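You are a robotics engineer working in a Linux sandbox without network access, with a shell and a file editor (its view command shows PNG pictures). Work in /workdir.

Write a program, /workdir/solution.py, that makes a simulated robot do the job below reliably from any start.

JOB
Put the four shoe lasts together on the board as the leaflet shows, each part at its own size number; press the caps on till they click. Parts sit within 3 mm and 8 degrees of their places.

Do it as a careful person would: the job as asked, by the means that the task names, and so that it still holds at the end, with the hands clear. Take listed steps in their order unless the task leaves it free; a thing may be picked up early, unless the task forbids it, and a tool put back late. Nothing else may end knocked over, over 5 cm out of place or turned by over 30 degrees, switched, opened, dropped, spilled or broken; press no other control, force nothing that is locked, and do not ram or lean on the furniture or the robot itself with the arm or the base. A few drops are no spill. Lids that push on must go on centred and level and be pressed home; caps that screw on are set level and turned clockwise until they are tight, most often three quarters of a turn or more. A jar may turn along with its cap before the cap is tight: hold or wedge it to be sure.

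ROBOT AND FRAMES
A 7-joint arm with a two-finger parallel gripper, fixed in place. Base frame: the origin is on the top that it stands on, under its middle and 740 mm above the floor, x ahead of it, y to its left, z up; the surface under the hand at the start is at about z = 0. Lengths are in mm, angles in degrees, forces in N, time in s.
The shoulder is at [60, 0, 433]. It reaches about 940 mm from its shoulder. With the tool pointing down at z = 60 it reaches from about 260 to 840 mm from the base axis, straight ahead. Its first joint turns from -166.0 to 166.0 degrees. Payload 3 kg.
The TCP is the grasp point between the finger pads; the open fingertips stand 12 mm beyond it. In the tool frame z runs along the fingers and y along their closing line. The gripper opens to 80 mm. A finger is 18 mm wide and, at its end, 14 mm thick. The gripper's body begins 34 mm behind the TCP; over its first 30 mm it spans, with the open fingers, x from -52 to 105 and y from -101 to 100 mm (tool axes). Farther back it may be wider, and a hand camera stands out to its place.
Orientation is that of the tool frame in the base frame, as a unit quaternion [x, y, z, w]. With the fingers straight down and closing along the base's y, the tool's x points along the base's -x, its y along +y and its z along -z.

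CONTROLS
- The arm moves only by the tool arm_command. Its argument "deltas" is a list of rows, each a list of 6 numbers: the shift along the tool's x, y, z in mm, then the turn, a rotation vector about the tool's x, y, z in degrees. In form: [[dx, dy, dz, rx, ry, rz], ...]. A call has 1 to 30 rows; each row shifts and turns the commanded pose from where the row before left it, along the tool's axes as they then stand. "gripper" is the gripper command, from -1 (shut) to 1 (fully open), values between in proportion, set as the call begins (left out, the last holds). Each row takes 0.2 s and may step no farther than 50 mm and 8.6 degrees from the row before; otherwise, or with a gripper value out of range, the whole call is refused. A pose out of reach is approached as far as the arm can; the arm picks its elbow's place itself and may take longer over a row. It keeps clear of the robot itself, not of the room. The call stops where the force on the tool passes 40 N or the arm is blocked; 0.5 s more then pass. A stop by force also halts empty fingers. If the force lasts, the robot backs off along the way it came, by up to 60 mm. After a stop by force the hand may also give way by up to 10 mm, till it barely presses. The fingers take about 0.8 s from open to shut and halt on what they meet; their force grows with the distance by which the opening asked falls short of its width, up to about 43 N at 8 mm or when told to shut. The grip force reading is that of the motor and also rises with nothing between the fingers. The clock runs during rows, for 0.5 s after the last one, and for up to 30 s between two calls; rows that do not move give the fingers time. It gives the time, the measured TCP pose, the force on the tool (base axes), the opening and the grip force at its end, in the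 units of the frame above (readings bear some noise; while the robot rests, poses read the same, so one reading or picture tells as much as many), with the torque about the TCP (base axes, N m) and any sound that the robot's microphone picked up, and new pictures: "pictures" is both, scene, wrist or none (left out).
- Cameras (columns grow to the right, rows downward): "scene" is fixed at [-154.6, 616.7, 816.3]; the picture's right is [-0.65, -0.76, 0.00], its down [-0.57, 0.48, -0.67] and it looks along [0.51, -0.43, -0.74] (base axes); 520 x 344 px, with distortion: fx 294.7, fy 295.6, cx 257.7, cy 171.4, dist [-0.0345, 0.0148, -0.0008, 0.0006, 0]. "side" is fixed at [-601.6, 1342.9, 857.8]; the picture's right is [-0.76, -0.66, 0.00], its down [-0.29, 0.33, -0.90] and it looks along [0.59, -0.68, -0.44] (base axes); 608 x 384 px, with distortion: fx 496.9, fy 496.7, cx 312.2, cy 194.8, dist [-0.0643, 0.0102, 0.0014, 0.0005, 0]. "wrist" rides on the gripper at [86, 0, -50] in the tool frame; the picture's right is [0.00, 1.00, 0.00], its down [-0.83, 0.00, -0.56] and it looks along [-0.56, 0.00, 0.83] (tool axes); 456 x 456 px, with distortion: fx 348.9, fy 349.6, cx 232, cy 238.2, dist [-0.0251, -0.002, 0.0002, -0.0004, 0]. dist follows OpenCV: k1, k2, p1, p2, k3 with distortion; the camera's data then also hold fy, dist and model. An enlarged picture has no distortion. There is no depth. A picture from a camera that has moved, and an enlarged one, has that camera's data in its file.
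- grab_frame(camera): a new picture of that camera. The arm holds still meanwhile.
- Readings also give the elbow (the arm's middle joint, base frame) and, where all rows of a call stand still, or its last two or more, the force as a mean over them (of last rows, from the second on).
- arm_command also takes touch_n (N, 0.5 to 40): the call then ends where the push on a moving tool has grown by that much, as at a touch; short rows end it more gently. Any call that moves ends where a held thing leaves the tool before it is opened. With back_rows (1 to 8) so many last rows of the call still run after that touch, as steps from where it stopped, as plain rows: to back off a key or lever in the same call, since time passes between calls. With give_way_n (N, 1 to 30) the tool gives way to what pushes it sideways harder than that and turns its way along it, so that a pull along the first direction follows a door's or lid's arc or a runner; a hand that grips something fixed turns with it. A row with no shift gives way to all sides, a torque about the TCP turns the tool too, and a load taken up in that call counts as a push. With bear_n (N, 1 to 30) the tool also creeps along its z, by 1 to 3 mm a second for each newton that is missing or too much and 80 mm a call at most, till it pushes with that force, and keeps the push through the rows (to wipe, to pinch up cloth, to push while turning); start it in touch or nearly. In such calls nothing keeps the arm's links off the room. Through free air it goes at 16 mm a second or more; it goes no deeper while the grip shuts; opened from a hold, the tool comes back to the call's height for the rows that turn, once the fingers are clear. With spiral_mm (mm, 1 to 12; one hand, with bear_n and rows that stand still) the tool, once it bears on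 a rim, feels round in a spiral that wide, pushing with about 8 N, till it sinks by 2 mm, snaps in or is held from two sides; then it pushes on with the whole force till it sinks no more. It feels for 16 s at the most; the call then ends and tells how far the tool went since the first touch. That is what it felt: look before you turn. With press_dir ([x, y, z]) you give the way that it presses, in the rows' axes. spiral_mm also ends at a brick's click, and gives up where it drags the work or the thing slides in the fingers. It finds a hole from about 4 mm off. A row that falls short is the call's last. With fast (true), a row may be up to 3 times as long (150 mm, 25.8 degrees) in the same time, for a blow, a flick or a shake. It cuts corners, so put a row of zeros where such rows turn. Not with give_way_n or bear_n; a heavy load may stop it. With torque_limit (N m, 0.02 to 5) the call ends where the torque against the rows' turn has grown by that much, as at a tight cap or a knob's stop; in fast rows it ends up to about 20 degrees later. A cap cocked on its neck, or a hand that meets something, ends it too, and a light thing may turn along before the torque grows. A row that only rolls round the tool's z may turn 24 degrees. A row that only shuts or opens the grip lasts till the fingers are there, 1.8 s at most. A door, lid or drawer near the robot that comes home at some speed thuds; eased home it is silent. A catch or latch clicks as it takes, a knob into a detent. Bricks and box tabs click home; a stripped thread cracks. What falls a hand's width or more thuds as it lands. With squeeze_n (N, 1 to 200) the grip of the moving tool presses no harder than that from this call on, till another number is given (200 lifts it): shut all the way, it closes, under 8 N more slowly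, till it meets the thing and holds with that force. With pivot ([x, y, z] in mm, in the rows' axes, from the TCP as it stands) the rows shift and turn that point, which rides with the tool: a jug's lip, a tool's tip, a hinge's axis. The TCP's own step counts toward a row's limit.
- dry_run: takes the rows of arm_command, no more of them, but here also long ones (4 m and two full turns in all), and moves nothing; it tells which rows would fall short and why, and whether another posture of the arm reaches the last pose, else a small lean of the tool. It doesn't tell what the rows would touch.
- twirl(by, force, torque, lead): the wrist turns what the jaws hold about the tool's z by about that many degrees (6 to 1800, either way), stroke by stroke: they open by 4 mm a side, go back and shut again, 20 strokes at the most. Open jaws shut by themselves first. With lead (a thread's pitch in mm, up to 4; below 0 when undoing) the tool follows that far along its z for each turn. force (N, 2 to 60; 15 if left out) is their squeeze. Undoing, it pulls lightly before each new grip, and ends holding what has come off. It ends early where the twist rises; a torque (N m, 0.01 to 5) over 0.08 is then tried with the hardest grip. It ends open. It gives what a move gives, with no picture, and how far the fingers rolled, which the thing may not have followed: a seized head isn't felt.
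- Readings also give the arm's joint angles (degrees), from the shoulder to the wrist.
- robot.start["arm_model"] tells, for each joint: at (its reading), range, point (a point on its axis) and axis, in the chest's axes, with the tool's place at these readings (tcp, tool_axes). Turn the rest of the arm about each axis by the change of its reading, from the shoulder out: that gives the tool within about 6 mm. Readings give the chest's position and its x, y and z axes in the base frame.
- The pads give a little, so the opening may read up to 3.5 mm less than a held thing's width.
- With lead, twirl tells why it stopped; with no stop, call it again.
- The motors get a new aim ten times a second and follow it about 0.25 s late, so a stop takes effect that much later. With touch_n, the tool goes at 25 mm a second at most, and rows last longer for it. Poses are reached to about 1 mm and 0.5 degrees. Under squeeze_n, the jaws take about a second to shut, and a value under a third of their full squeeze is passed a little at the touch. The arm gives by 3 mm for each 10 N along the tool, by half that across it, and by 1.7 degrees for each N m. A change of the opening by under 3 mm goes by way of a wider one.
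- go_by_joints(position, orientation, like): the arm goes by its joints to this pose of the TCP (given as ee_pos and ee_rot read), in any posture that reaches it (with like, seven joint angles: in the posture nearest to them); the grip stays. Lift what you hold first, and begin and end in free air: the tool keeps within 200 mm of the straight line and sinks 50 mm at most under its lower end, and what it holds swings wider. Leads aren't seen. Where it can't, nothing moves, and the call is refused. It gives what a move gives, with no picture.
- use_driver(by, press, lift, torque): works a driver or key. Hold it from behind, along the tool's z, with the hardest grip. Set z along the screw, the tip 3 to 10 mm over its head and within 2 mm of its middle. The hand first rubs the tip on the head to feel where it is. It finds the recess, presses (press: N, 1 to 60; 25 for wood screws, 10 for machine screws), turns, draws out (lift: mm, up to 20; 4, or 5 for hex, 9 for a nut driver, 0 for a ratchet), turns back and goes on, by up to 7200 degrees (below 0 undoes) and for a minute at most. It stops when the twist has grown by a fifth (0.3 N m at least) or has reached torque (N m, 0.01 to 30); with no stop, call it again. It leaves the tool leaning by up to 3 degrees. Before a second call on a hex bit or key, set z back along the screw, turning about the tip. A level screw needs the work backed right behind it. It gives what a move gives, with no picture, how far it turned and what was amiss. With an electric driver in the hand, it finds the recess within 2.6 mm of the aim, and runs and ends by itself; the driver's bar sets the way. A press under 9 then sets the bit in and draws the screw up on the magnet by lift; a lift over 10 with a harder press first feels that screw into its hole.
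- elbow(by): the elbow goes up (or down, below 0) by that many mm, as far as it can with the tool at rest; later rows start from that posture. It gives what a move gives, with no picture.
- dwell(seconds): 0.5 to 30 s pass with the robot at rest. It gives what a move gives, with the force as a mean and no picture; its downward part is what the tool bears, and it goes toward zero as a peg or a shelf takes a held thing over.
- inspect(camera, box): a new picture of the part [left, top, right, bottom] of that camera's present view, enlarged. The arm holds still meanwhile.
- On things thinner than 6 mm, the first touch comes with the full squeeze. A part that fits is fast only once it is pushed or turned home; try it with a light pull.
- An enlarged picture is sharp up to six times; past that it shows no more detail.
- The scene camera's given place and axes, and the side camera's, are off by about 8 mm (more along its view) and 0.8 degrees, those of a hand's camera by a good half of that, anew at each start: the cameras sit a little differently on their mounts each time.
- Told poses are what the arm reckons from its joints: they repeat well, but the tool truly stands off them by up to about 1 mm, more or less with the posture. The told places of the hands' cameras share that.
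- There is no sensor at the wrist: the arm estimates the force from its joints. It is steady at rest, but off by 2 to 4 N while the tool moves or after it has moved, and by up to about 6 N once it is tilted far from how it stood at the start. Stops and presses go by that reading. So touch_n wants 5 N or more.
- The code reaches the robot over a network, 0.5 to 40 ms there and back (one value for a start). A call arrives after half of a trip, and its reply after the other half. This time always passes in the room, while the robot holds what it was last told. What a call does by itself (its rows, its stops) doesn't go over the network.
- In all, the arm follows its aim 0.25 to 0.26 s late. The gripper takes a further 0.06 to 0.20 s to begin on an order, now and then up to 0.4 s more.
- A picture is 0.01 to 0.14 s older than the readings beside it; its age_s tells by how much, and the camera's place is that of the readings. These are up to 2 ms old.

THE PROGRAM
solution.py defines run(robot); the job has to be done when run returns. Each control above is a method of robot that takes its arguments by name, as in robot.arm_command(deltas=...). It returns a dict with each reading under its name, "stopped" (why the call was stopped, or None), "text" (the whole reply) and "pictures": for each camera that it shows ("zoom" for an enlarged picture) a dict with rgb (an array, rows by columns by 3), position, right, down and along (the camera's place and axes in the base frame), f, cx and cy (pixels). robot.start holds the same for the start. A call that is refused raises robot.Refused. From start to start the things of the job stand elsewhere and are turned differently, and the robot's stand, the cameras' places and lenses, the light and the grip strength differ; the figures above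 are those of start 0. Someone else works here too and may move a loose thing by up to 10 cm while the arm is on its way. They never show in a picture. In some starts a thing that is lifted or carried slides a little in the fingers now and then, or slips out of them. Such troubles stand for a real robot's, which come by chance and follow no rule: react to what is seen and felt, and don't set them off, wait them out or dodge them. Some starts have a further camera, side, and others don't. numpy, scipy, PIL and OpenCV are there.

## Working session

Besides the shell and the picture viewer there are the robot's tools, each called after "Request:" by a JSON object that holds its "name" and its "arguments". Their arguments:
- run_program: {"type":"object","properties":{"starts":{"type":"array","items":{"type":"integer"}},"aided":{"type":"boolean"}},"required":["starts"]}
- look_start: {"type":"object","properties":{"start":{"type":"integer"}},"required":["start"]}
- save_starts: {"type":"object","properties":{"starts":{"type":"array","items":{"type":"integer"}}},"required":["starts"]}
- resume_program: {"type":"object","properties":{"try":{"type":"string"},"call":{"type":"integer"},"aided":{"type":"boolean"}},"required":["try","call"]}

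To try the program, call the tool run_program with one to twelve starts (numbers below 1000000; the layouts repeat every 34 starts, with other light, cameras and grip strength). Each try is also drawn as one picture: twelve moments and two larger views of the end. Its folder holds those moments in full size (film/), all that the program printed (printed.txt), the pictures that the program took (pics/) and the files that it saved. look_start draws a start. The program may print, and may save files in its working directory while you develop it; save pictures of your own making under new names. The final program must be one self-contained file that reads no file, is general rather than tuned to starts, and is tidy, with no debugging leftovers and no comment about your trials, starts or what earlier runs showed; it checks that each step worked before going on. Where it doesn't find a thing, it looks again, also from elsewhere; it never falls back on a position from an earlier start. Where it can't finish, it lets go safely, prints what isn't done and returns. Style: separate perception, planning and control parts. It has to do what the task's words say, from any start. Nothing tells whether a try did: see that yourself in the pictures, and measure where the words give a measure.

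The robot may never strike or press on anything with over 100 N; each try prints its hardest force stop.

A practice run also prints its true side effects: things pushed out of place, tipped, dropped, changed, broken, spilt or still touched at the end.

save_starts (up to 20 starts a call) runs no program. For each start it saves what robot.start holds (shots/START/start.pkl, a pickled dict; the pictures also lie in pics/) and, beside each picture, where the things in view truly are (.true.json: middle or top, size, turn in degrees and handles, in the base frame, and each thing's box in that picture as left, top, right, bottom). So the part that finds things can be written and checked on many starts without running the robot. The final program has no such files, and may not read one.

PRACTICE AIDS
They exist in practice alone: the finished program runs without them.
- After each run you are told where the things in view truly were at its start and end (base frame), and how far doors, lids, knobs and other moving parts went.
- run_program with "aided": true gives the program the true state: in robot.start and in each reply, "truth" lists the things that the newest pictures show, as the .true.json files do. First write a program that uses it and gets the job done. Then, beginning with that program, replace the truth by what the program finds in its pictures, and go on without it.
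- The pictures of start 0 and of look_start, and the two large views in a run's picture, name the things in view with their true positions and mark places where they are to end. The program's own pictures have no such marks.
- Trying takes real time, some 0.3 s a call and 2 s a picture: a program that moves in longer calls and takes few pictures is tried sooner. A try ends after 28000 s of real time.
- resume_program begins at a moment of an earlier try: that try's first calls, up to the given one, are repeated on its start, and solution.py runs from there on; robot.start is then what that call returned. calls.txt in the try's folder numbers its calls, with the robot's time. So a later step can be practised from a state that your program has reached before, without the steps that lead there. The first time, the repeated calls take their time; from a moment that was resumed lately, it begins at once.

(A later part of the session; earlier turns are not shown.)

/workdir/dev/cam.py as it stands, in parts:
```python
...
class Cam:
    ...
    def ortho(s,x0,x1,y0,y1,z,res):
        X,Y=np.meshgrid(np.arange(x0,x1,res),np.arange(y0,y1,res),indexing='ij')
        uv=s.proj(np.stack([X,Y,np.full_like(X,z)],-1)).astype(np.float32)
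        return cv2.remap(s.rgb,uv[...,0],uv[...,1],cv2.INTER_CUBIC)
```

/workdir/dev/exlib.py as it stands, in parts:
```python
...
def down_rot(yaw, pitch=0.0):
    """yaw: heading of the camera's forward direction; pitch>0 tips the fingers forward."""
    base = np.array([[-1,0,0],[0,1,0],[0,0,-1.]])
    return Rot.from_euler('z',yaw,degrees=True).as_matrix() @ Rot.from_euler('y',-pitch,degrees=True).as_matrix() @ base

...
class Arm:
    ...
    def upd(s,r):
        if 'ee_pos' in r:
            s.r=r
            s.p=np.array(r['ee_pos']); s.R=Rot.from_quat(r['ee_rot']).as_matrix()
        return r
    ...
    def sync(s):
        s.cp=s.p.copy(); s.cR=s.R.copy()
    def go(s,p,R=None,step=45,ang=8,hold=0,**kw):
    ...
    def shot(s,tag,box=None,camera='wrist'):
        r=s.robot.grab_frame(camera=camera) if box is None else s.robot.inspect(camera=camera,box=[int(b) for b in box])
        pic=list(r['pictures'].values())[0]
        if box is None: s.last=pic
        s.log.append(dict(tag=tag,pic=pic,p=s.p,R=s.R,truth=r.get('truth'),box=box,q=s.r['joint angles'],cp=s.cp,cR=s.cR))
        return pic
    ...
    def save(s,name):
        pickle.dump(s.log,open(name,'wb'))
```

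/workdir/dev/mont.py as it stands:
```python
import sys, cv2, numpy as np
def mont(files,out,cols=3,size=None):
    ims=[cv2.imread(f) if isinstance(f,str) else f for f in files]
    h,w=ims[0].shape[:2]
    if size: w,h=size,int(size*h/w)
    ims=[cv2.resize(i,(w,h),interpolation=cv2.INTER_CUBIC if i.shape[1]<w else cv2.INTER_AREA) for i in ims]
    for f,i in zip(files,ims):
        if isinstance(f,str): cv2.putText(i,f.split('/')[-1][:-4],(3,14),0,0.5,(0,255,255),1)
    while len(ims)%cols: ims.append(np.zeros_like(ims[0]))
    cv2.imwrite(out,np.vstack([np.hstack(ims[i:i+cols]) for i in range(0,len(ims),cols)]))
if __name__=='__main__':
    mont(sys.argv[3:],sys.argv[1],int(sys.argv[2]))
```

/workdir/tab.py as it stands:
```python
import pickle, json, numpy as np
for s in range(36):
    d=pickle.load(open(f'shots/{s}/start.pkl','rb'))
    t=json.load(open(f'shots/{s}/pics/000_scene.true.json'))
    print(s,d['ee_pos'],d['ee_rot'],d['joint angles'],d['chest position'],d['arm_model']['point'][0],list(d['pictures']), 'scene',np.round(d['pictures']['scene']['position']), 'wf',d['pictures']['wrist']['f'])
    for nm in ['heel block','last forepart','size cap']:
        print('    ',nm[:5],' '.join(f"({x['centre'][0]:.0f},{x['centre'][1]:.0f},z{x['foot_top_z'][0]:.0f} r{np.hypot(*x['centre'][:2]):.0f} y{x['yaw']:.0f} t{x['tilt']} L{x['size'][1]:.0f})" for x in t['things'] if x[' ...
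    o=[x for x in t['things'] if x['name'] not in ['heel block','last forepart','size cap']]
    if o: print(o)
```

View /workdir/pics/c.png

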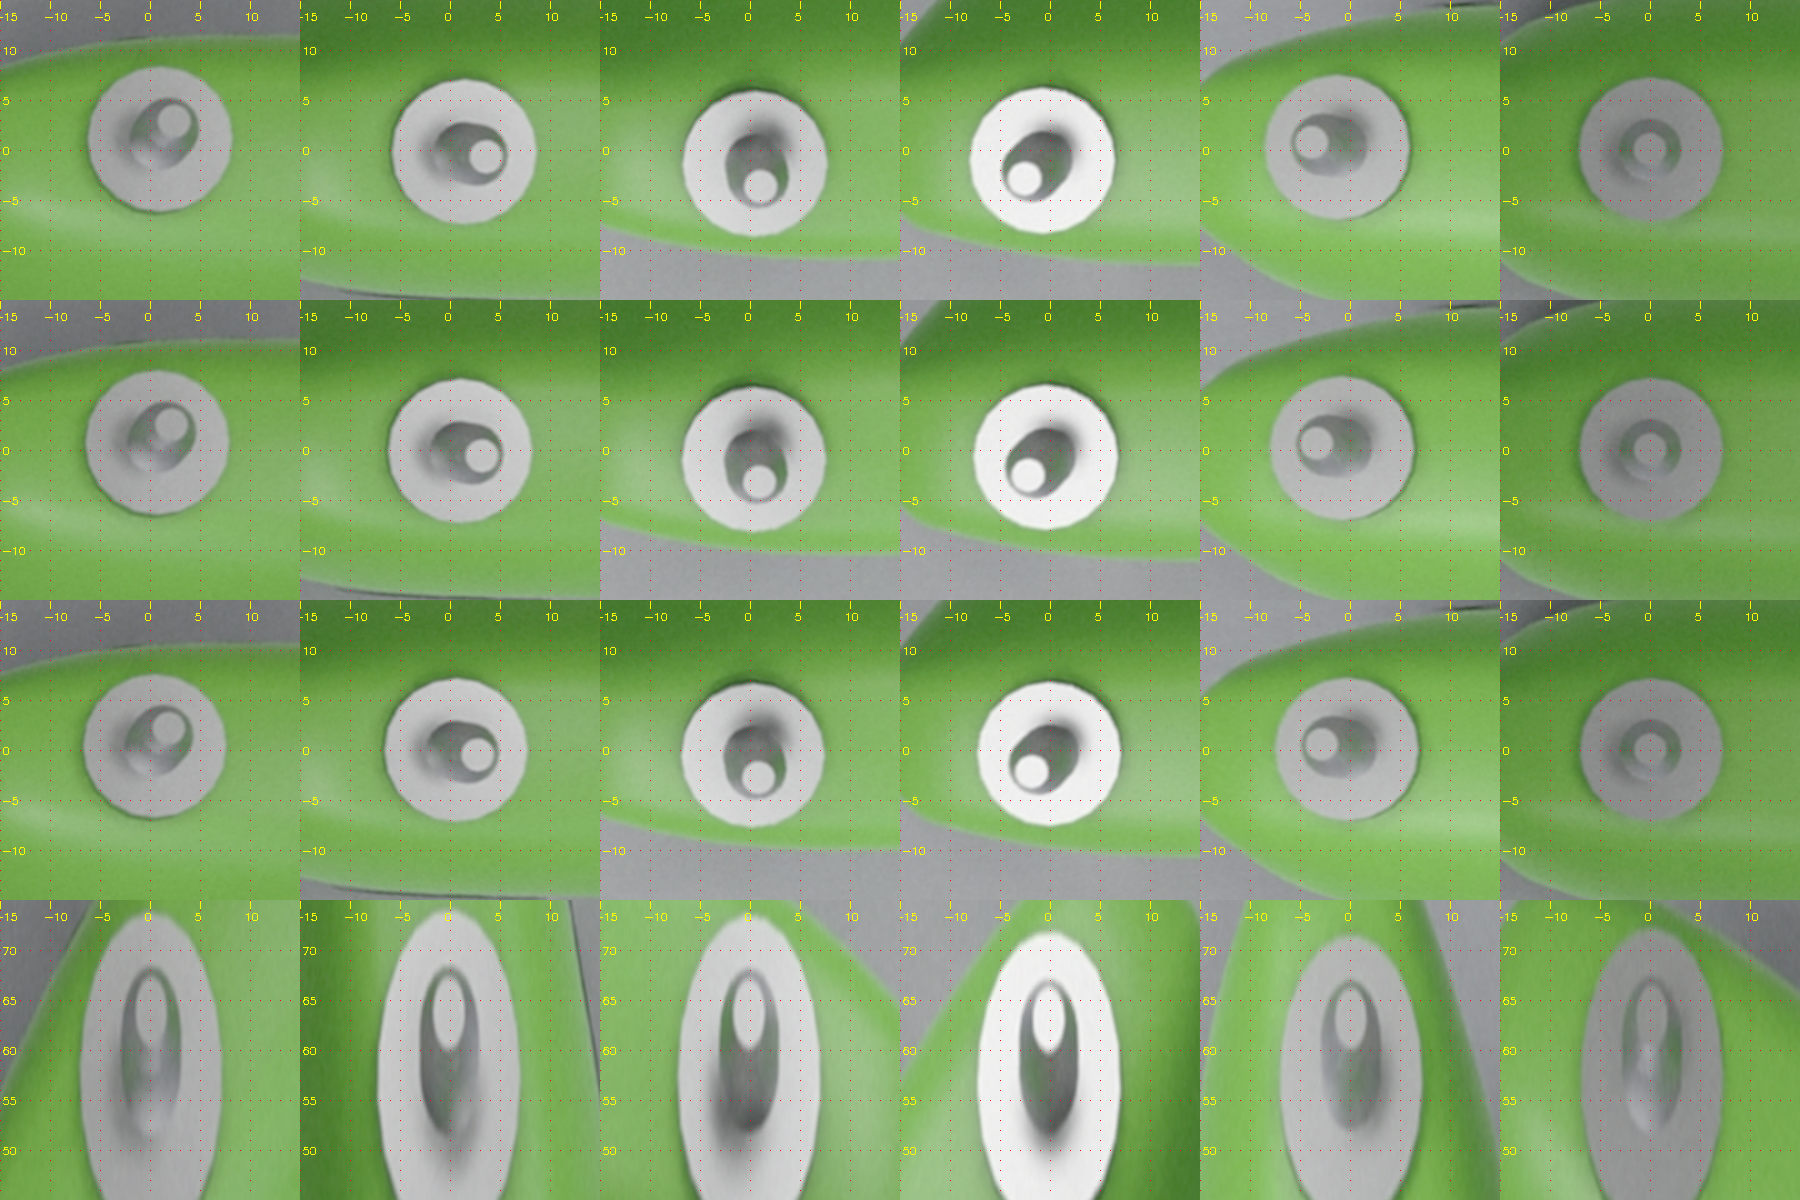

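```bash
cd /workdir; python3 - <<'E'
import pickle,numpy as np
for s in range(36):
    d=pickle.load(open(f'shots/{s}/start.pkl','rb'))
    print(s,d['chest position'],d['ee_pos'],d['joint angles'],list(d['pictures']),np.round(d['pictures']['scene']['position']))
print(d['arm_model']); print(d.keys())
E
python3 dev/mont.py pics/a.png 3 $(for s in 18 7 12 17 5 1 3 11 27 28 20 2; do echo shots/$s/pics/000_scene.png; done)
```

```text
0 [-0.0, 0.1, 433.0] [299.5, -382.1, 302.7] [-57.9, -4.8, 0.0, 145.5, 0.0, 39.2, -58.0] ['scene', 'wrist', 'side'] [-155.  617.  816.]
1 [-0.0, 0.1, 433.0] [446.2, -189.7, 291.9] [-26.4, -6.5, 0.2, 149.7, 0.1, 36.8, -26.2] ['scene', 'wrist', 'side'] [  2. 995. 745.]
2 [-0.2, -0.2, 432.9] [492.2, 266.9, 296.6] [30.3, 4.6, 1.4, 134.8, -0.2, 40.6, 31.9] ['scene', 'wrist', 'side'] [-516.  477.  893.]
3 [-0.1, -0.1, 433.1] [510.7, 221.5, 331.0] [25.1, 0.1, 1.1, 134.5, 0.0, 45.5, 26.2] ['scene', 'wrist', 'side'] [ 442. -219. 1124.]
4 [-0.0, -0.1, 433.0] [108.4, -454.1, 266.1] [-82.9, 1.0, -1.0, 145.5, 0.0, 33.5, -83.9] ['scene', 'wrist', 'side'] [ 236. -864.  752.]
5 [-0.1, 0.0, 432.9] [242.7, -389.4, 322.2] [-64.3, -10.5, -0.6, 148.4, -0.2, 42.1, -64.7] ['scene', 'wrist', 'side'] [-169.  844.  796.]
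6 [0.0, -0.1, 432.8] [315.8, -384.7, 332.9] [-56.3, -6.5, 0.0, 142.1, 0.0, 44.4, -56.3] ['scene', 'wrist', 'side'] [  459. -1008.   376.]
7 [-0.2, 0.2, 433.1] [231.8, -478.0, 343.6] [-70.2, -0.2, -0.1, 132.7, -0.1, 47.5, -70.2] ['scene', 'wrist', 'side'] [ 10. 608. 927.]
8 [0.0, -0.0, 432.9] [516.6, 214.9, 300.1] [23.8, 3.7, 1.4, 135.3, -0.1, 41.0, 25.3] ['scene', 'wrist', 'side'] [ 674. -594.  686.]
9 [-0.0, 0.1, 432.9] [545.7, 95.9, 341.7] [9.6, -2.1, 1.6, 135.4, 0.1, 46.7, 11.0] ['scene', 'wrist', 'side'] [ 358. -586.  927.]
10 [-0.1, 0.1, 432.8] [412.2, -162.3, 253.7] [-24.3, -7.3, -0.5, 158.3, -0.1, 29.0, -24.6] ['scene', 'wrist', 'side'] [-296. 1074.  968.]
11 [-0.1, -0.1, 433.0] [407.1, -263.4, 303.1] [-36.6, -7.2, -0.6, 148.2, -0.1, 39.0, -37.1] ['scene', 'wrist', 'side'] [628. 562. 890.]
12 [-0.2, 0.0, 432.6] [454.6, -169.5, 335.2] [14.8, -15.4, -38.6, 147.5, -13.7, 45.4, -13.3] ['scene', 'wrist', 'side'] [-158. -794.  739.]
13 [0.1, 0.1, 433.1] [240.1, -340.8, 291.6] [-61.9, -13.9, -0.2, 157.7, -0.1, 36.2, -62.0] ['scene', 'wrist', 'side'] [-113.  718.  732.]
14 [0.0, 0.0, 433.2] [525.3, 101.0, 259.3] [10.7, 4.7, 1.6, 141.8, -0.3, 33.8, 12.5] ['scene', 'wrist', 'side'] [-113.  847.  736.]
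15 [0.1, 0.0, 433.0] [528.1, 164.8, 266.2] [17.8, 6.6, 1.6, 137.9, -0.4, 35.6, 19.6] ['scene', 'wrist', 'side'] [ 19. 794. 821.]
16 [-0.2, -0.0, 432.9] [518.5, 167.7, 339.3] [18.0, -3.0, 2.1, 136.9, 0.2, 46.1, 20.0] ['scene', 'wrist', 'side'] [ 319. -952. 1120.]
17 [-0.0, 0.1, 433.0] [421.6, -240.2, 247.8] [-31.9, 0.5, -1.7, 150.0, 0.1, 29.5, -33.6] ['scene', 'wrist', 'side'] [ 58. 738. 652.]
18 [0.1, 0.1, 433.1] [469.8, -120.7, 286.4] [27.8, -8.8, -45.4, 150.2, -10.7, 36.5, -8.7] ['scene', 'wrist', 'side'] [ 124. -938.  749.]
19 [0.0, 0.1, 433.2] [483.7, -38.0, 355.0] [-5.1, -15.0, 0.0, 147.3, 0.0, 47.7, -5.1] ['scene', 'wrist', 'side'] [-133. -449. 1020.]
20 [0.1, -0.1, 433.0] [483.2, -46.1, 291.9] [16.2, -8.0, -23.1, 150.5, -5.2, 37.0, -2.4] ['scene', 'wrist', 'side'] [-53. 737. 964.]
21 [0.1, -0.2, 433.0] [189.8, -362.0, 340.9] [-70.3, -20.9, 0.0, 155.3, 0.0, 45.6, -70.2] ['scene', 'wrist', 'side'] [ 46. 770. 860.]
22 [-0.1, 0.0, 433.2] [369.8, -239.9, 270.2] [-36.9, -9.5, -0.8, 157.3, -0.2, 32.1, -37.7] ['scene', 'wrist', 'side'] [ -8. 776. 847.]
23 [0.0, 0.1, 432.8] [483.4, 37.4, 332.7] [3.3, -12.7, 1.8, 148.8, 0.4, 43.8, 4.6] ['scene', 'wrist', 'side'] [-314. -255. 1007.]
24 [-0.1, 0.2, 433.0] [104.3, -466.6, 317.0] [-83.5, -3.7, -1.1, 141.6, -0.1, 42.1, -84.5] ['scene', 'wrist', 'side'] [530. 485. 818.]
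25 [-0.0, -0.1, 433.0] [451.2, -178.5, 340.2] [15.2, -16.3, -40.2, 147.1, -14.5, 46.4, -13.7] ['scene', 'wrist', 'side'] [ 335.  924. 1262.]
26 [0.0, -0.0, 433.0] [531.2, 53.5, 247.6] [4.7, 6.0, 1.7, 142.5, -0.3, 31.5, 6.8] ['scene', 'wrist', 'side'] [ -61. -794.  690.]
27 [-0.1, -0.0, 433.0] [471.1, 127.1, 285.8] [14.2, -5.8, 3.0, 149.9, 0.5, 35.8, 16.8] ['scene', 'wrist', 'side'] [-186.  801.  781.]
28 [0.0, 0.2, 432.9] [428.1, -114.1, 340.2] [-7.1, -21.0, -10.5, 155.2, -5.3, 45.5, -13.2] ['scene', 'wrist', 'side'] [-162.  951.  745.]
29 [0.0, 0.3, 433.0] [374.9, -312.3, 351.6] [-43.2, -11.5, -1.5, 144.3, -0.4, 47.2, -44.4] ['scene', 'wrist', 'side'] [ -52. -766.  796.]
30 [-0.0, -0.1, 433.0] [483.9, 36.6, 339.6] [2.8, -13.3, 2.2, 148.3, 0.7, 45.0, 4.4] ['scene', 'wrist', 'side'] [ 574. -680.  870.]
31 [0.1, -0.1, 433.1] [484.1, -31.0, 297.3] [8.8, -8.3, -13.3, 150.4, -3.1, 37.7, -1.9] ['scene', 'wrist', 'side'] [-317. -870. 1102.]
32 [-0.1, -0.1, 433.0] [322.8, -428.6, 273.0] [-57.9, 6.6, -0.6, 136.5, 0.1, 36.9, -58.6] ['scene', 'wrist', 'side'] [ 17. 747. 710.]
33 [-0.1, 0.1, 433.0] [484.7, 71.2, 347.6] [7.6, -13.3, 1.9, 146.9, 0.6, 46.4, 9.1] ['scene', 'wrist', 'side'] [-26. 841. 750.]
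34 [-0.0, 0.1, 433.1] [484.6, -16.1, 273.1] [15.6, -4.9, -18.2, 151.2, -2.8, 33.6, -0.1] ['scene', 'wrist', 'side'] [-116.  743.  714.]
35 [0.0, -0.1, 432.9] [508.6, 233.4, 268.4] [27.4, 7.6, 0.1, 136.0, 0.0, 36.4, 27.5] ['scene', 'wrist', 'side'] [-158.  828.  888.]
{'at': [27.38, 7.59, 0.12, 135.99, -0.03, 36.44, 27.52], 'range': [[-164.0, 164.0], [-99.0, 99.0], [-164.0, 164.0], [6.0, 174.0], [-164.0, 164.0], [-33.0, 179.0], [-209.0, 119.0]], 'point': [[60.0, 0.0, 0.0], [60.0, 0.0, 0.0], [97.1, 19.2, 313.3], [169.6, 57.0, 302.4], [430.7, 192.9, 42.3], [430.7, 192.9, 42.3], [508.7, 233.6, -64.7]], 'axis': [[0.0, 0.0, 1.0], [-0.4598, 0.888, 0.0], [0.1173, 0.0607, 0.9912], [-0.4617, 0.887, 0.0003], [0.5265, 0.2743, -0.8047], [-0.4621, 0.8869, 0.0], [-0.0003, -0.0002, -1.0]], 'slides': [False, False, False, False, False, False, False], 'tcp': [508.7, 233.5, -164.7], 'tool_axes': [[-1.0, 0.0, 0.0003], [0.0, 1.0, -0.0002], [-0.0003, -0.0002, -1.0]]}
dict_keys(['stopped', 'text', 'time', 'ee_pos', 'ee_rot', 'contact_force', 'wrist_torque', 'width', 'gripper_force', 'joint angles', 'elbow', 'chest position', 'chest axes', 'pictures', 'arm_model'])
```

View /workdir/pics/a.png

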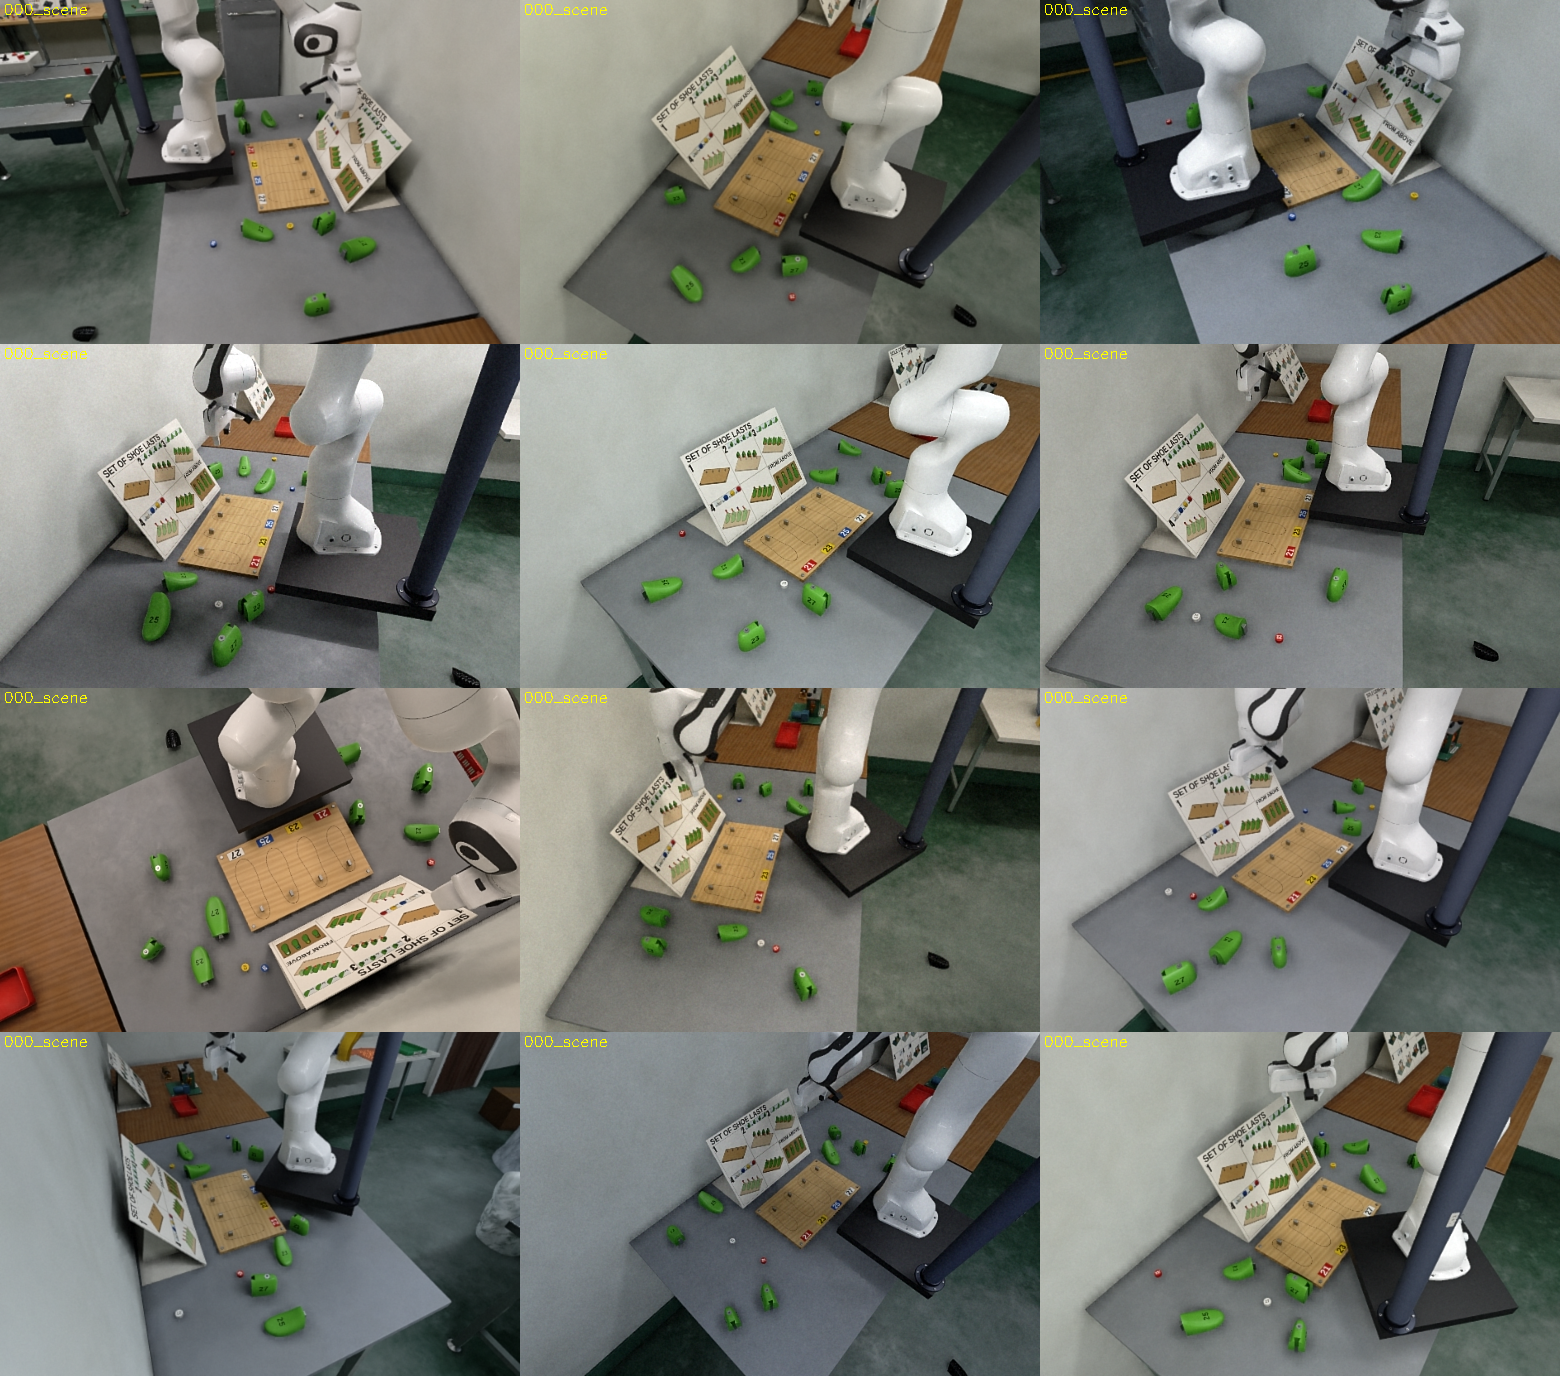

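```bash
cd /workdir; cat > dev/t6.py <<'E'
import sys; sys.path.insert(0,'dev')
from cam import *
from mont import mont
ims=[]
for s in (3,11,12,17,2,9,23,25,19,24,8,30):
    d=pickle.load(open(f'shots/{s}/start.pkl','rb'))
    c=Cam(d['pictures']['scene']); o=c.ortho(-300,300,-300,300,100.,1.5)[::-1,::-1,::-1]
    o=(255*(o/255.)**.6).astype(np.uint8).copy()
    for k in range(-200,300,100):
        i=int((300-k)/1.5); o[i,::4]=(0,0,255); o[::4,i]=(0,0,255)
    cv2.putText(o,str(s),(3,14),0,.5,(0,255,255)); ims.append(o)
mont(ims,'pics/a.png',4)
E
python3 dev/t6.py
```

```text
(no output)
```

View /workdir/pics/a.png

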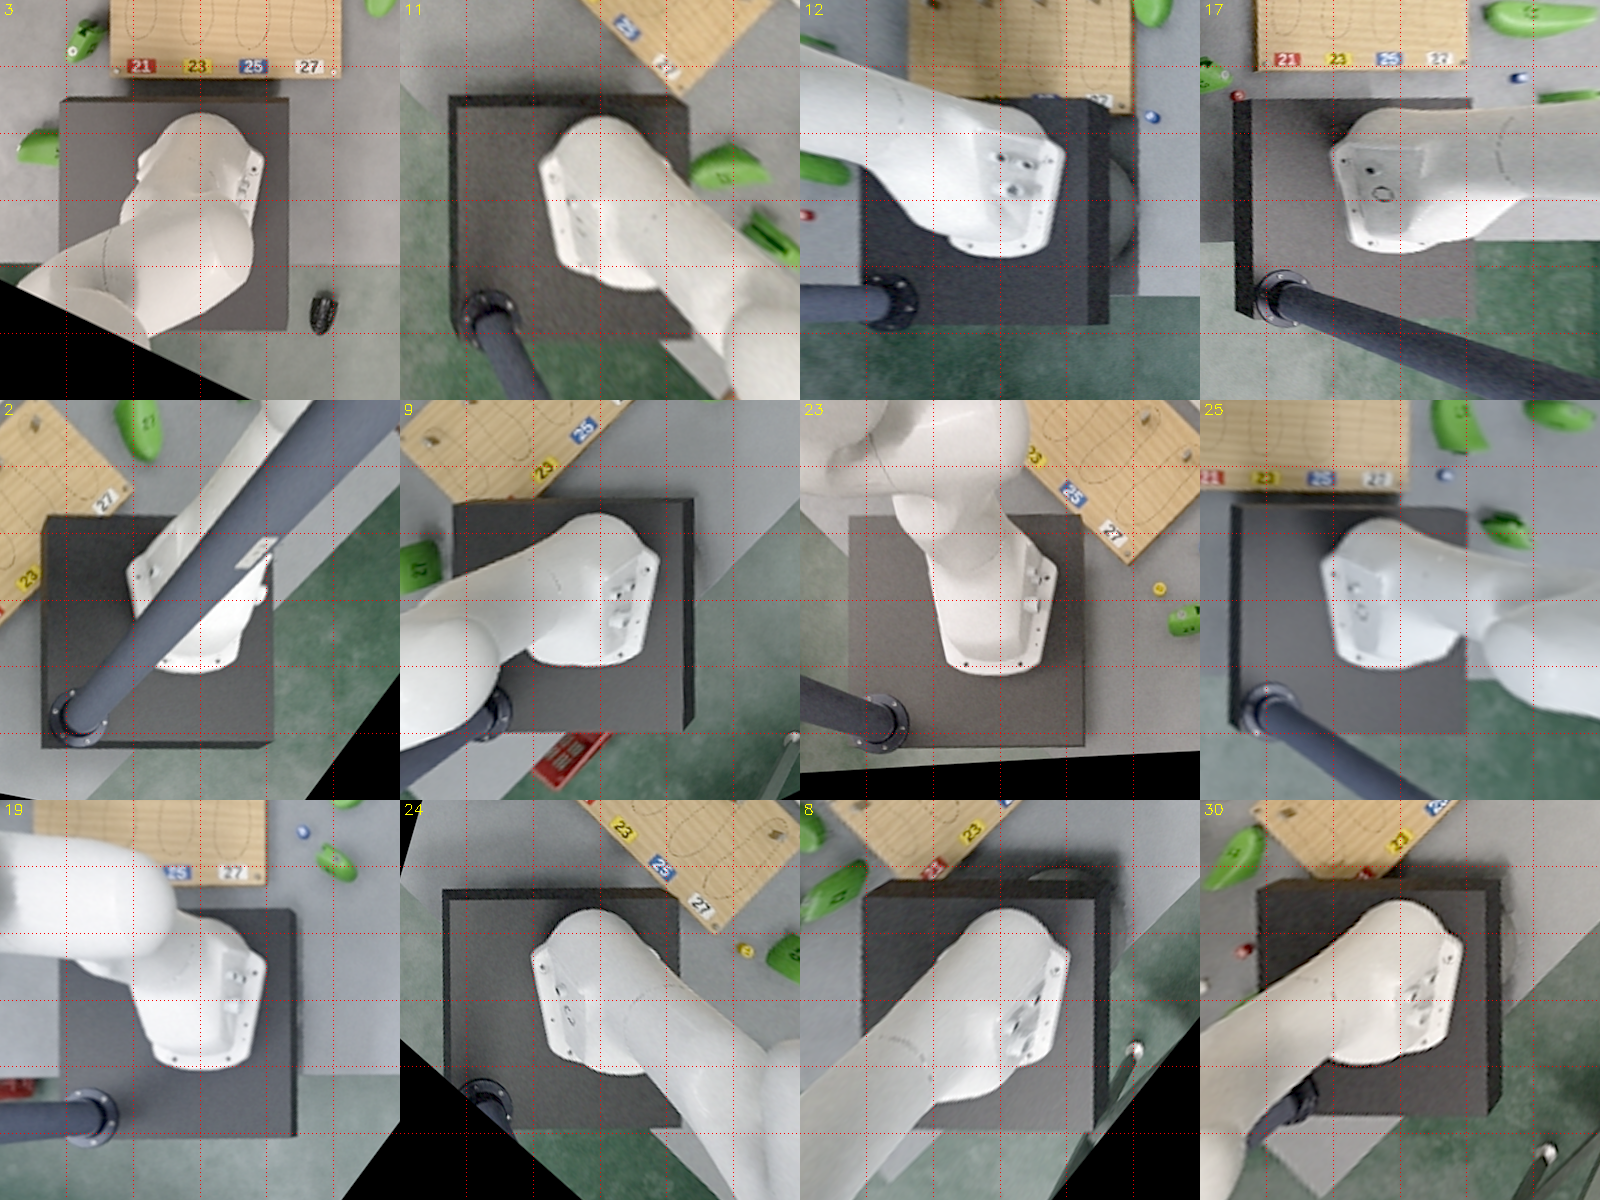

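```bash
cd /workdir; ls runs/003_start18 runs/003_start18/pics; cat runs/003_start18/printed.txt | cut -c1-300 | head -50; python3 tab.py | cut -c1-260 | head -80
```

```text
runs/003_start18:
pics

runs/003_start18/pics:
000_scene.json
000_scene.png
000_side.json
000_side.png
000_wrist.json
000_wrist.png
0 [299.5, -382.1, 302.7] [-0.001, 1.0, 0.0, 0.0] [-57.9, -4.8, 0.0, 145.5, 0.0, 39.2, -58.0] [-0.0, 0.1, 433.0] [60.0, 0.0, 0.0] ['scene', 'wrist', 'side'] scene [-155.  617.  816.] wf 348.9
     heel  (416,-269,z0 r495 y-24 t0 L56) (85,460,z0 r468 y-32 t0 L61) (301,-373,z0 r479 y92 t0 L66) (469,338,z0 r578 y-80 t0 L72)
     last  (297,326,z0 r441 y175 t0 L93) (404,-376,z0 r552 y5 t0 L101) (492,475,z0 r684 y70 t0 L109) (280,-186,z0 r336 y102 t0 L117)
     size  (323,552,z0 r640 y-30 t0 L20) (603,-262,z0 r657 y25 t0 L20) (337,-262,z0 r427 y104 t0 L20) (72,278,z0 r287 y44 t0 L20)
1 [446.2, -189.7, 291.9] [0.0, 1.0, 0.0, 0.0] [-26.4, -6.5, 0.2, 149.7, 0.1, 36.8, -26.2] [-0.0, 0.1, 433.0] [60.0, 0.0, 0.0] ['scene', 'wrist', 'side'] scene [  2. 995. 745.] wf 348.9
     heel  (231,-313,z0 r389 y52 t0 L56) (336,452,z0 r563 y-129 t0 L61) (171,-207,z0 r268 y99 t0 L66) (29,421,z0 r422 y-11 t0 L72)
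     last  (267,588,z0 r646 y81 t0 L93) (294,-178,z0 r344 y82 t0 L101) (458,564,z0 r727 y-6 t0 L109) (254,-91,z0 r270 y-94 t0 L117)
     size  (140,593,z0 r609 y11 t0 L20) (385,-238,z0 r453 y-90 t0 L20) (538,-110,z0 r549 y139 t0 L20) (360,585,z0 r687 y99 t0 L20)
[{'name': 'leaflet', 'centre': [546.0, 185.0, 133.0], 'size': [420.0, 193.0, 265.0], 'yaw': -90.0, 'tilt': 0, 'foot_top_z': [0.0, 265.0], 'box': [84, 70, 205, 214]}]
2 [492.2, 266.9, 296.6] [0.0, 1.0, 0.0, 0.0] [30.3, 4.6, 1.4, 134.8, -0.2, 40.6, 31.9] [-0.2, -0.2, 432.9] [60.0, 0.0, 0.0] ['scene', 'wrist', 'side'] scene [-516.  477.  893.] wf 348.9
     heel  (451,-171,z0 r482 y-165 t0 L56) (-131,394,z0 r415 y-111 t0 L61) (587,173,z0 r612 y-64 t0 L66) (2,373,z0 r373 y-42 t0 L72)
     last  (91,523,z0 r531 y-174 t0 L93) (571,31,z0 r572 y164 t0 L101) (-44,628,z0 r630 y12 t0 L109) (372,26,z0 r373 y-62 t0 L117)
     size  (123,751,z0 r761 y110 t0 L20) (491,144,z0 r512 y-126 t0 L20) (691,139,z0 r705 y-75 t0 L20) (-20,458,z0 r458 y-84 t0 L20)
[{'name': 'leaflet', 'centre': [406.0, 407.0, 133.0], 'size': [420.0, 193.0, 265.0], 'yaw': -45.0, 'tilt': 0, 'foot_top_z': [0.0, 265.0], 'box': [157, 60, 281, 210]}]
3 [510.7, 221.5, 331.0] [0.0, 1.0, 0.0, 0.0] [25.1, 0.1, 1.1, 134.5, 0.0, 45.5, 26.2] [-0.1, -0.1, 433.1] [60.0, 0.0, 0.0] ['scene', 'wrist', 'side'] scene [ 442. -219. 1124.] wf 348.9
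     heel  (324,-475,z0 r575 y-152 t0 L56) (220,211,z0 r305 y63 t0 L61) (132,-365,z0 r388 y-99 t0 L66) (212,439,z0 r488 y52 t0 L72)
     last  (351,351,z0 r496 y-27 t0 L93) (419,-370,z0 r559 y-95 t0 L101) (44,256,z0 r260 y-8 t0 L109) (320,-280,z0 r425 y-98 t0 L117)
     size  (441,336,z0 r554 y52 t0 L20) (474,-265,z0 r543 y-11 t0 L20) (498,-219,z0 r544 y-162 t0 L20) (538,334,z0 r633 y90 t0 L20)
[{'name': 'leaflet', 'centre': [536.0, 31.0, 133.0], 'size': [420.0, 193.0, 265.0], 'yaw': -89.0, 'tilt': 0, 'foot_top_z': [0.0, 265.0], 'box': [268, 187, 478, 322]}]
4 [108.4, -454.1, 266.1] [0.0, 1.0, 0.0, 0.0] [-82.9, 1.0, -1.0, 145.5, 0.0, 33.5, -83.9] [-0.0, -0.1, 433.0] [60.0, 0.0, 0.0] ['scene', 'wrist', 'side'] scene [ 236. -864.  752.] wf 348.9
     heel  (248,-424,z0 r491 y133 t0 L56) (398,281,z0 r487 y-51 t0 L61) (123,-300,z0 r324 y-16 t0 L66) (252,286,z0 r381 y-1 t0 L72)
     last  (405,166,z0 r438 y-53 t0 L93) (451,-454,z0 r640 y-153 t0 L101) (302,409,z0 r508 y-100 t0 L109) (387,-332,z0 r510 y-104 t0 L117)
     size  (521,422,z0 r670 y-129 t0 L20) (257,-499,z0 r561 y101 t0 L20) (179,-373,z0 r414 y50 t0 L20) (501,225,z0 r549 y148 t0 L20)
5 [242.7, -389.4, 322.2] [0.0, 1.0, 0.0, 0.0] [-64.3, -10.5, -0.6, 148.4, -0.2, 42.1, -64.7] [-0.1, 0.0, 432.9] [60.0, 0.0, 0.0] ['scene', 'wrist', 'side'] scene [-169.  844.  796.] wf 348.9
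     heel  (309,-251,z0 r398 y-125 t0 L56) (197,544,z0 r579 y-10 t0 L61) (218,-211,z0 r303 y-40 t0 L66) (148,354,z0 r384 y-86 t0 L72)
     last  (402,426,z0 r586 y158 t0 L93) (500,-361,z0 r617 y-67 t0 L101) (488,590,z0 r766 y-13 t0 L109) (468,-129,z0 r485 y111 t0 L117)
     size  (627,418,z0 r754 y122 t0 L20) (292,-313,z0 r428 y139 t0 L20) (131,-211,z0 r248 y-143 t0 L20) (247,361,z0 r437 y42 t0 L20)
6 [315.8, -384.7, 332.9] [0.0, 1.0, 0.0, 0.0] [-56.3, -6.5, 0.0, 142.1, 0.0, 44.4, -56.3] [0.0, -0.1, 432.8] [60.0, 0.0, 0.0] ['scene', 'wrist', 'side'] scene [  459. -1008.   376.] wf 348.9
     heel  (189,-335,z0 r385 y-95 t0 L56) (294,163,z0 r336 y-98 t0 L61) (78,-487,z0 r493 y-133 t0 L66) (264,390,z0 r471 y-36 t0 L72)
     last  (455,173,z0 r487 y-108 t0 L93) (389,-498,z0 r632 y-88 t0 L101) (514,387,z0 r643 y62 t0 L109) (386,-387,z0 r547 y29 t0 L117)
     size  (195,-436,z0 r478 y-74 t0 L20) (571,-482,z0 r747 y108 t0 L20) (450,279,z0 r529 y34 t0 L20)
[{'name': 'leaflet', 'centre': [586.0, -166.0, 133.0], 'size': [420.0, 193.0, 265.0], 'yaw': -94.0, 'tilt': 0, 'foot_top_z': [0.0, 265.0], 'box': [362, 84, 482, 277]}]
7 [231.8, -478.0, 343.6] [0.0, 1.0, 0.0, 0.0] [-70.2, -0.2, -0.1, 132.7, -0.1, 47.5, -70.2] [-0.2, 0.2, 433.1] [60.0, 0.0, 0.0] ['scene', 'wrist', 'side'] scene [ 10. 608. 927.] wf 348.9
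     heel  (172,-301,z0 r347 y-120 t0 L56) (579,245,z0 r629 y-41 t0 L61) (367,-451,z0 r581 y102 t0 L66) (128,282,z0 r310 y121 t0 L72)
     last  (262,331,z0 r422 y152 t0 L93) (468,-337,z0 r577 y142 t0 L101) (372,463,z0 r594 y-105 t0 L109) (403,-215,z0 r457 y-82 t0 L117)
     size  (98,363,z0 r376 y31 t0 L20) (268,-233,z0 r355 y-114 t0 L20) (331,-390,z0 r512 y41 t0 L20) (159,117,z0 r197 y39 t0 L20)
8 [516.6, 214.9, 300.1] [0.0, 1.0, 0.0, 0.0] [23.8, 3.7, 1.4, 135.3, -0.1, 41.0, 25.3] [0.0, -0.0, 432.9] [60.0, 0.0, 0.0] ['scene', 'wrist', 'side'] scene [ 674. -594.  686.] wf 348.9
     heel  (381,-53,z0 r385 y-29 t0 L56) (94,366,z0 r378 y-118 t0 L61) (405,-152,z0 r433 y110 t0 L66) (13,492,z0 r492 y122 t0 L72)
     last  (181,450,z0 r485 y-40 t0 L93) (745,52,z0 r747 y-42 t0 L101) (151,550,z0 r570 y133 t0 L109) (540,46,z0 r542 y-108 t0 L117)
     size  (-45,328,z0 r331 y112 t0 L20) (597,-103,z0 r606 y119 t0 L20) (639,-87,z0 r645 y-53 t0 L20) (107,680,z0 r688 y38 t0 L20)
[{'name': 'leaflet', 'centre': [479.0, 357.0, 133.0], 'size': [420.0, 193.0, 265.0], 'yaw': -45.0, 'tilt': 0, 'foot_top_z': [0.0, 265.0], 'box': [259, 67, 392, 225]}]
9 [545.7, 95.9, 341.7] [-0.001, 1.0, 0.0, 0.0] [9.6, -2.1, 1.6, 135.4, 0.1, 46.7, 11.0] [-0.0, 0.1, 432.9] [60.0, 0.0, 0.0] ['scene', 'wrist', 'side'] scene [ 358. -586.  927.] wf 348.9
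     heel  (623,-205,z0 r656 y39 t0 L56) (-66,529,z0 r533 y61 t0 L61) (327,-135,z0 r354 y97 t0 L66) (26,355,z0 r356 y-86 t0 L72)
     last  (-123,322,z0 r345 y-173 t0 L93) (710,-30,z0 r711 y-23 t0 L101) (152,533,z0 r554 y-23 t0 L109) (552,57,z0 r555 y-66 t0 L117)
     size  (31,544,z0 r545 y157 t0 L20) (506,-130,z0 r522 y-36 t0 L20) (518,-79,z0 r524 y174 t0 L20) (-12,672,z0 r672 y-165 t0 L20)
[{'name': 'leaflet', 'centre': [463.0, 384.0, 133.0], 'size': [420.0, 193.0, 265.0], 'yaw': -44.0, 'tilt': 0, 'foot_top_z': [0.0, 265.0], 'box': [239, 18, 357, 156]}]
10 [412.2, -162.3, 253.7] [0.0, 1.0, 0.0, 0.0] [-24.3, -7.3, -0.5, 158.3, -0.1, 29.0, -24.6] [-0.1, 0.1, 432.8] [60.0, 0.0, 0.0] ['scene', 'wrist', 'side'] scene [-296. 1074.  968.] wf 348.9
     heel  (374,-344,z0 r508 y124 t0 L56) (318,540,z0 r627 y-22 t0 L61) (275,-238,z0 r364 y11 t0 L66) (233,472,z0 r526 y-3 t0 L72)
     last  (425,453,z0 r621 y-149 t0 L93) (420,-225,z0 r476 y-77 t0 L101) (601,525,z0 r798 y147 t0 L109) (379,-113,z0 r395 y-84 t0 L117)
     size  (179,593,z0 r619 y-176 t0 L20) (256,-314,z0 r405 y-40 t0 L20) (547,383,z0 r668 y103 t0 L20)
[{'name': 'leaflet', 'centre': [576.0, 60.0, 133.0], 'size': [420.0, 193.0, 265.0], 'yaw': -92.0, 'tilt': 0, 'foot_top_z': [0.0, 265.0], 'box': [148, 50, 266, 182]}]
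11 [407.1, -263.4, 303.1] [0.0, 1.0, 0.0, 0.0] [-36.6, -7.2, -0.6, 148.2, -0.1, 39.0, -37.1] [-0.1, -0.1, 433.0] [60.0, 0.0, 0.0] ['scene', 'wrist', 'side'] scene [628. 562. 890.] wf 348.9
     heel  (34,-434,z0 r435 y95 t0 L56) (699,4,z0 r699 y-135 t0 L61) (-122,-339,z0 r360 y145 t0 L66) (401,331,z0 r520 y174 t0 L72)
     last  (483,88,z0 r491 y-105 t0 L93) (-11,-261,z0 r261 y-150 t0 L101) (662,-99,z0 r669 y37 t0 L109) (98,-572,z0 r580 y-28 t0 L117)
     size  (403,204,z0 r452 y-177 t0 L20) (220,-521,z0 r566 y141 t0 L20) (159,-454,z0 r481 y-47 t0 L20) (431,165,z0 r462 y-111 t0 L20)
[{'name': 'leaflet', 'centre': [472.0, -333.0, 133.0], 'size': [420.0, 193.0, 265.0], 'yaw': -138.0, 'tilt': 0, 'foot_top_z': [0.0, 265.0], 'box': [90, 80, 206, 210]}]
12 [454.6, -169.5, 335.2] [-0.003, 1.0, -0.002, 0.0] [14.8, -15.4, -38.6, 147.5, -13.7, 45.4, -13.3] [-0.2, 0.0, 432.6] [60.0, 0.0, 0.0] ['scene', 'wrist', 'side'] scene [-158. -794.  739.] wf 348.9
     heel  (241,-464,z0 r523 y-99 t0 L56) (196,334,z0 r387 y-103 t0 L61) (101,-288,z0 r305 y90 t0 L66) (66,423,z0 r428 y147 t0 L72)
     last  (541,407,z0 r677 y-154 t0 L93) (311,-315,z0 r443 y-136 t0 L101) (260,460,z0 r528 y-175 t0 L109) (371,-143,z0 r398 y-84 t0 L117)
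     size  (-13,462,z0 r462 y-120 t0 L20) (486,-226,z0 r536 y-4 t0 L20) (159,-143,z0 r214 y117 t0 L20) (409,282,z0 r497 y38 t0 L20)
[{'name': 'leaflet', 'centre': [551.0, 50.0, 133.0], 'size': [420.0, 193.0, 265.0], 'yaw': -89.0, 'tilt': 0, 'foot_top_z': [0.0, 265.0], 'box': [275, 36, 413, 186]}]
13 [240.1, -340.8, 291.6] [0.0, 1.0, 0.0, 0.0] [-61.9, -13.9, -0.2, 157.7, -0.1, 36.2, -62.0] [0.1, 0.1, 433.1] [60.0, 0.0, 0.0] ['scene', 'wrist', 'side'] scene [-113.  718.  732.] wf 348.9
     heel  (239,-340,z0 r416 y-21 t0 L56) (256,503,z0 r564 y51 t0 L61) (255,-466,z0 r531 y-71 t0 L66) (187,268,z0 r327 y34 t0 L72)
     last  (620,320,z0 r698 y-83 t0 L93) (461,-368,z0 r590 y93 t0 L101) (87,415,z0 r424 y129 t0 L109) (322,-258,z0 r413 y-88 t0 L117)
     size  (510,335,z0 r610 y-20 t0 L20) (327,-331,z0 r465 y-54 t0 L20) (372,-328,z0 r496 y-82 t0 L20) (449,408,z0 r607 y43 t0 L20)
14 [525.3, 101.0, 259.3] [0.0, 1.0, -0.001, -0.002] [10.7, 4.7, 1.6, 141.8, -0.3, 33.8, 12.5] [0.0, 0.0, 433.2] [60.0, 0.0, 0.0] ['scene', 'wrist', 'side'] scene [-113.  847.  736.] wf 348.9
     heel  (294,-295,z0 r416 y-69 t0 L56) (413,448,z0 r609 y42 t0 L61) (341,-414,z0 r536 y168 t0 L66) (164,476,z0 r503 y-117 t0 L72)
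     last  (357,317,z0 r477 y26 t0 L93) (433,-300,z0 r527 y-5 t0 L101) (241,294,z0 r380 y-2 t0 L109) (540,-449,z0 r702 y162 t0 L117)
     size  (314,400,z0 r509 y13 t0 L20) (32,-327,z0 r329 y106 t0 L20) (179,-465,z0 r498 y95 t0 L20) (491,237,z0 r545 y165 t0 L20)
[{'name': 'leaflet', 'centre': [598.0, -18.0, 133.0], 'size': [420.0, 193.0, 265.0], 'yaw': -90.0, 'tilt': 0, 'foot_top_z': [0.0, 265.0], 'box': [136, 55, 256, 190]}]
15 [528.1, 164.8, 266.2] [0.0, 1.0, 0.0, 0.0] [17.8, 6.6, 1.6, 137.9, -0.4, 35.6, 19.6] [0.1, 0.0, 433.0] [60.0, 0.0, 0.0] ['scene', 'wrist', 'side'] scene [ 19. 794. 821.] wf 348.9
     heel  (195,-246,z0 r314 y-175 t0 L56) (405,310,z0 r510 y162 t0 L61) (337,-473,z0 r581 y104 t0 L66) (261,477,z0 r544 y131 t0 L72)
     last  (255,297,z0 r391 y162 t0 L93) (449,-311,z0 r546 y-81 t0 L101) (494,449,z0 r668 y-46 t0 L109) (405,-223,z0 r462 y-88 t0 L117)
     size  (155,224,z0 r272 y-42 t0 L20) (275,-312,z0 r416 y148 t0 L20) (312,-207,z0 r374 y3 t0 L20) (178,309,z0 r357 y-115 t0 L20)
[{'name': 'leaflet', 'centre': [598.0, 15.0, 133.0], 'size': [420.0, 193.0, 265.0], 'yaw': -91.0, 'tilt': 0, 'foot_top_z': [0.0, 265.0], 'box': [128, 71, 245, 195]}]
16 [518.5, 167.7, 339.3] [0.0, 1.0, 0.0, 0.001] [18.0, -3.0, 2.1, 136.9, 0.2, 46.1, 20.0] [-0.2, -0.0, 432.9] [60.0, 0.0, 0.0] ['scene', 'wrist', 'side'] scene [ 319. -952. 1120.] wf 348.9
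     heel  (176,-348,z0 r390 y-106 t0 L56) (352,366,z0 r508 y-129 t0 L61) (510,-419,z0 r660 y76 t0 L66) (466,383,z0 r603 y-105 t0 L72)
     last  (154,407,z0 r435 y73 t0 L93) (64,-304,z0 r311 y-52 t0 L101) (275,505,z0 r575 y-92 t0 L109) (310,-319,z0 r445 y-63 t0 L117)
     size  (177,280,z0 r331 y-14 t0 L20) (302,-207,z0 r366 y-37 t0 L20) (423,-259,z0 r496 y122 t0 L20) (333,267,z0 r427 y139 t0 L20)
[{'name': 'leaflet', 'centre': [544.0, 17.0, 133.0], 'size': [420.0, 193.0, 265.0], 'yaw': -91.0, 'tilt': 0, 'foot_top_z': [0.0, 265.0], 'box': [350, 84, 426, 243]}]cat: runs/003_start18/printed.txt: No such file or directory
```

```bash
cd /workdir; cat > dev/ex4.py <<'E'
def run(robot):
    a=Arm(robot)
    a.go([420,-250,380],down_rot(-30))
    a.go([250,-480,380],down_rot(-60))
    cam=robot.start['pictures']['scene']
    al=np.array(cam['along']); dn=np.array(cam['down']); rt=np.array(cam['right'])
    c=np.array(cam['position'])+al*520
    print(c)
    for name,y,x in [('side',al,None),('side2',-al,None),('front',rt,None),('back',-rt,None)]:
        z=dn; x=np.cross(y,z)
        q=Rot.from_matrix(np.c_[x,y,z]).as_quat()
        try:
            a.upd(robot.go_by_joints(position=list(c+z*90),orientation=list(q))); a.sync(); print(name,a.r['joint angles'],a.r['ee_pos'])
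            a.shot(name,[258-110,172-110,258+110,172+110],camera='scene')
        except robot.Refused as e: print('refused',e)
    a.upd(robot.go_by_joints(position=[250,-480,380],orientation=list(Rot.from_matrix(down_rot(-60)).as_quat()),like=[-60,0,0,130,0,50,0])); a.sync()
    a.go([420,-250,380],down_rot(-30))
    a.go([400,80,330],down_rot(10))
    a.go([330,80,200],down_rot(10,-35)); a.shot('plate')
    a.go([330,120,130],down_rot(20,-45)); a.shot('plate')
    for tx,ty in [(156,74),(159,117),(159,-143),(169,151)]:
        az=np.degrees(np.arctan2(ty,tx-60))
        for yaw,pitch in [(0,0),(0,-15),(0,-25),(0,-40),(az,-25),(az,-40),(180,25),(180,40),(180,55),(az+180,25),(az+180,40),(az+180,55)]:
            R=down_rot(yaw,pitch); rows=[]
            cp,cR=a.cp,a.cR
            R0=down_rot(yaw/2,0)
            rows=a.rows([400,ty,200],R0,200,30); a.cp,a.cR=np.array([400.,ty,200]),R0
            rows+=a.rows([330,ty,100],R,200,30); a.cp,a.cR=np.array([330.,ty,100]),R
            rows+=a.rows([tx,ty,14],R,30,30); a.cp,a.cR=cp,cR
            r=robot.dry_run(deltas=rows)
            print((tx,ty),round(yaw),pitch,len(rows),r['text'][:700].replace('\n',' '))
    a.save('ex4.pkl')
E
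cat dev/exlib.py dev/ex4.py > solution.py
```

```text
(no output)
```

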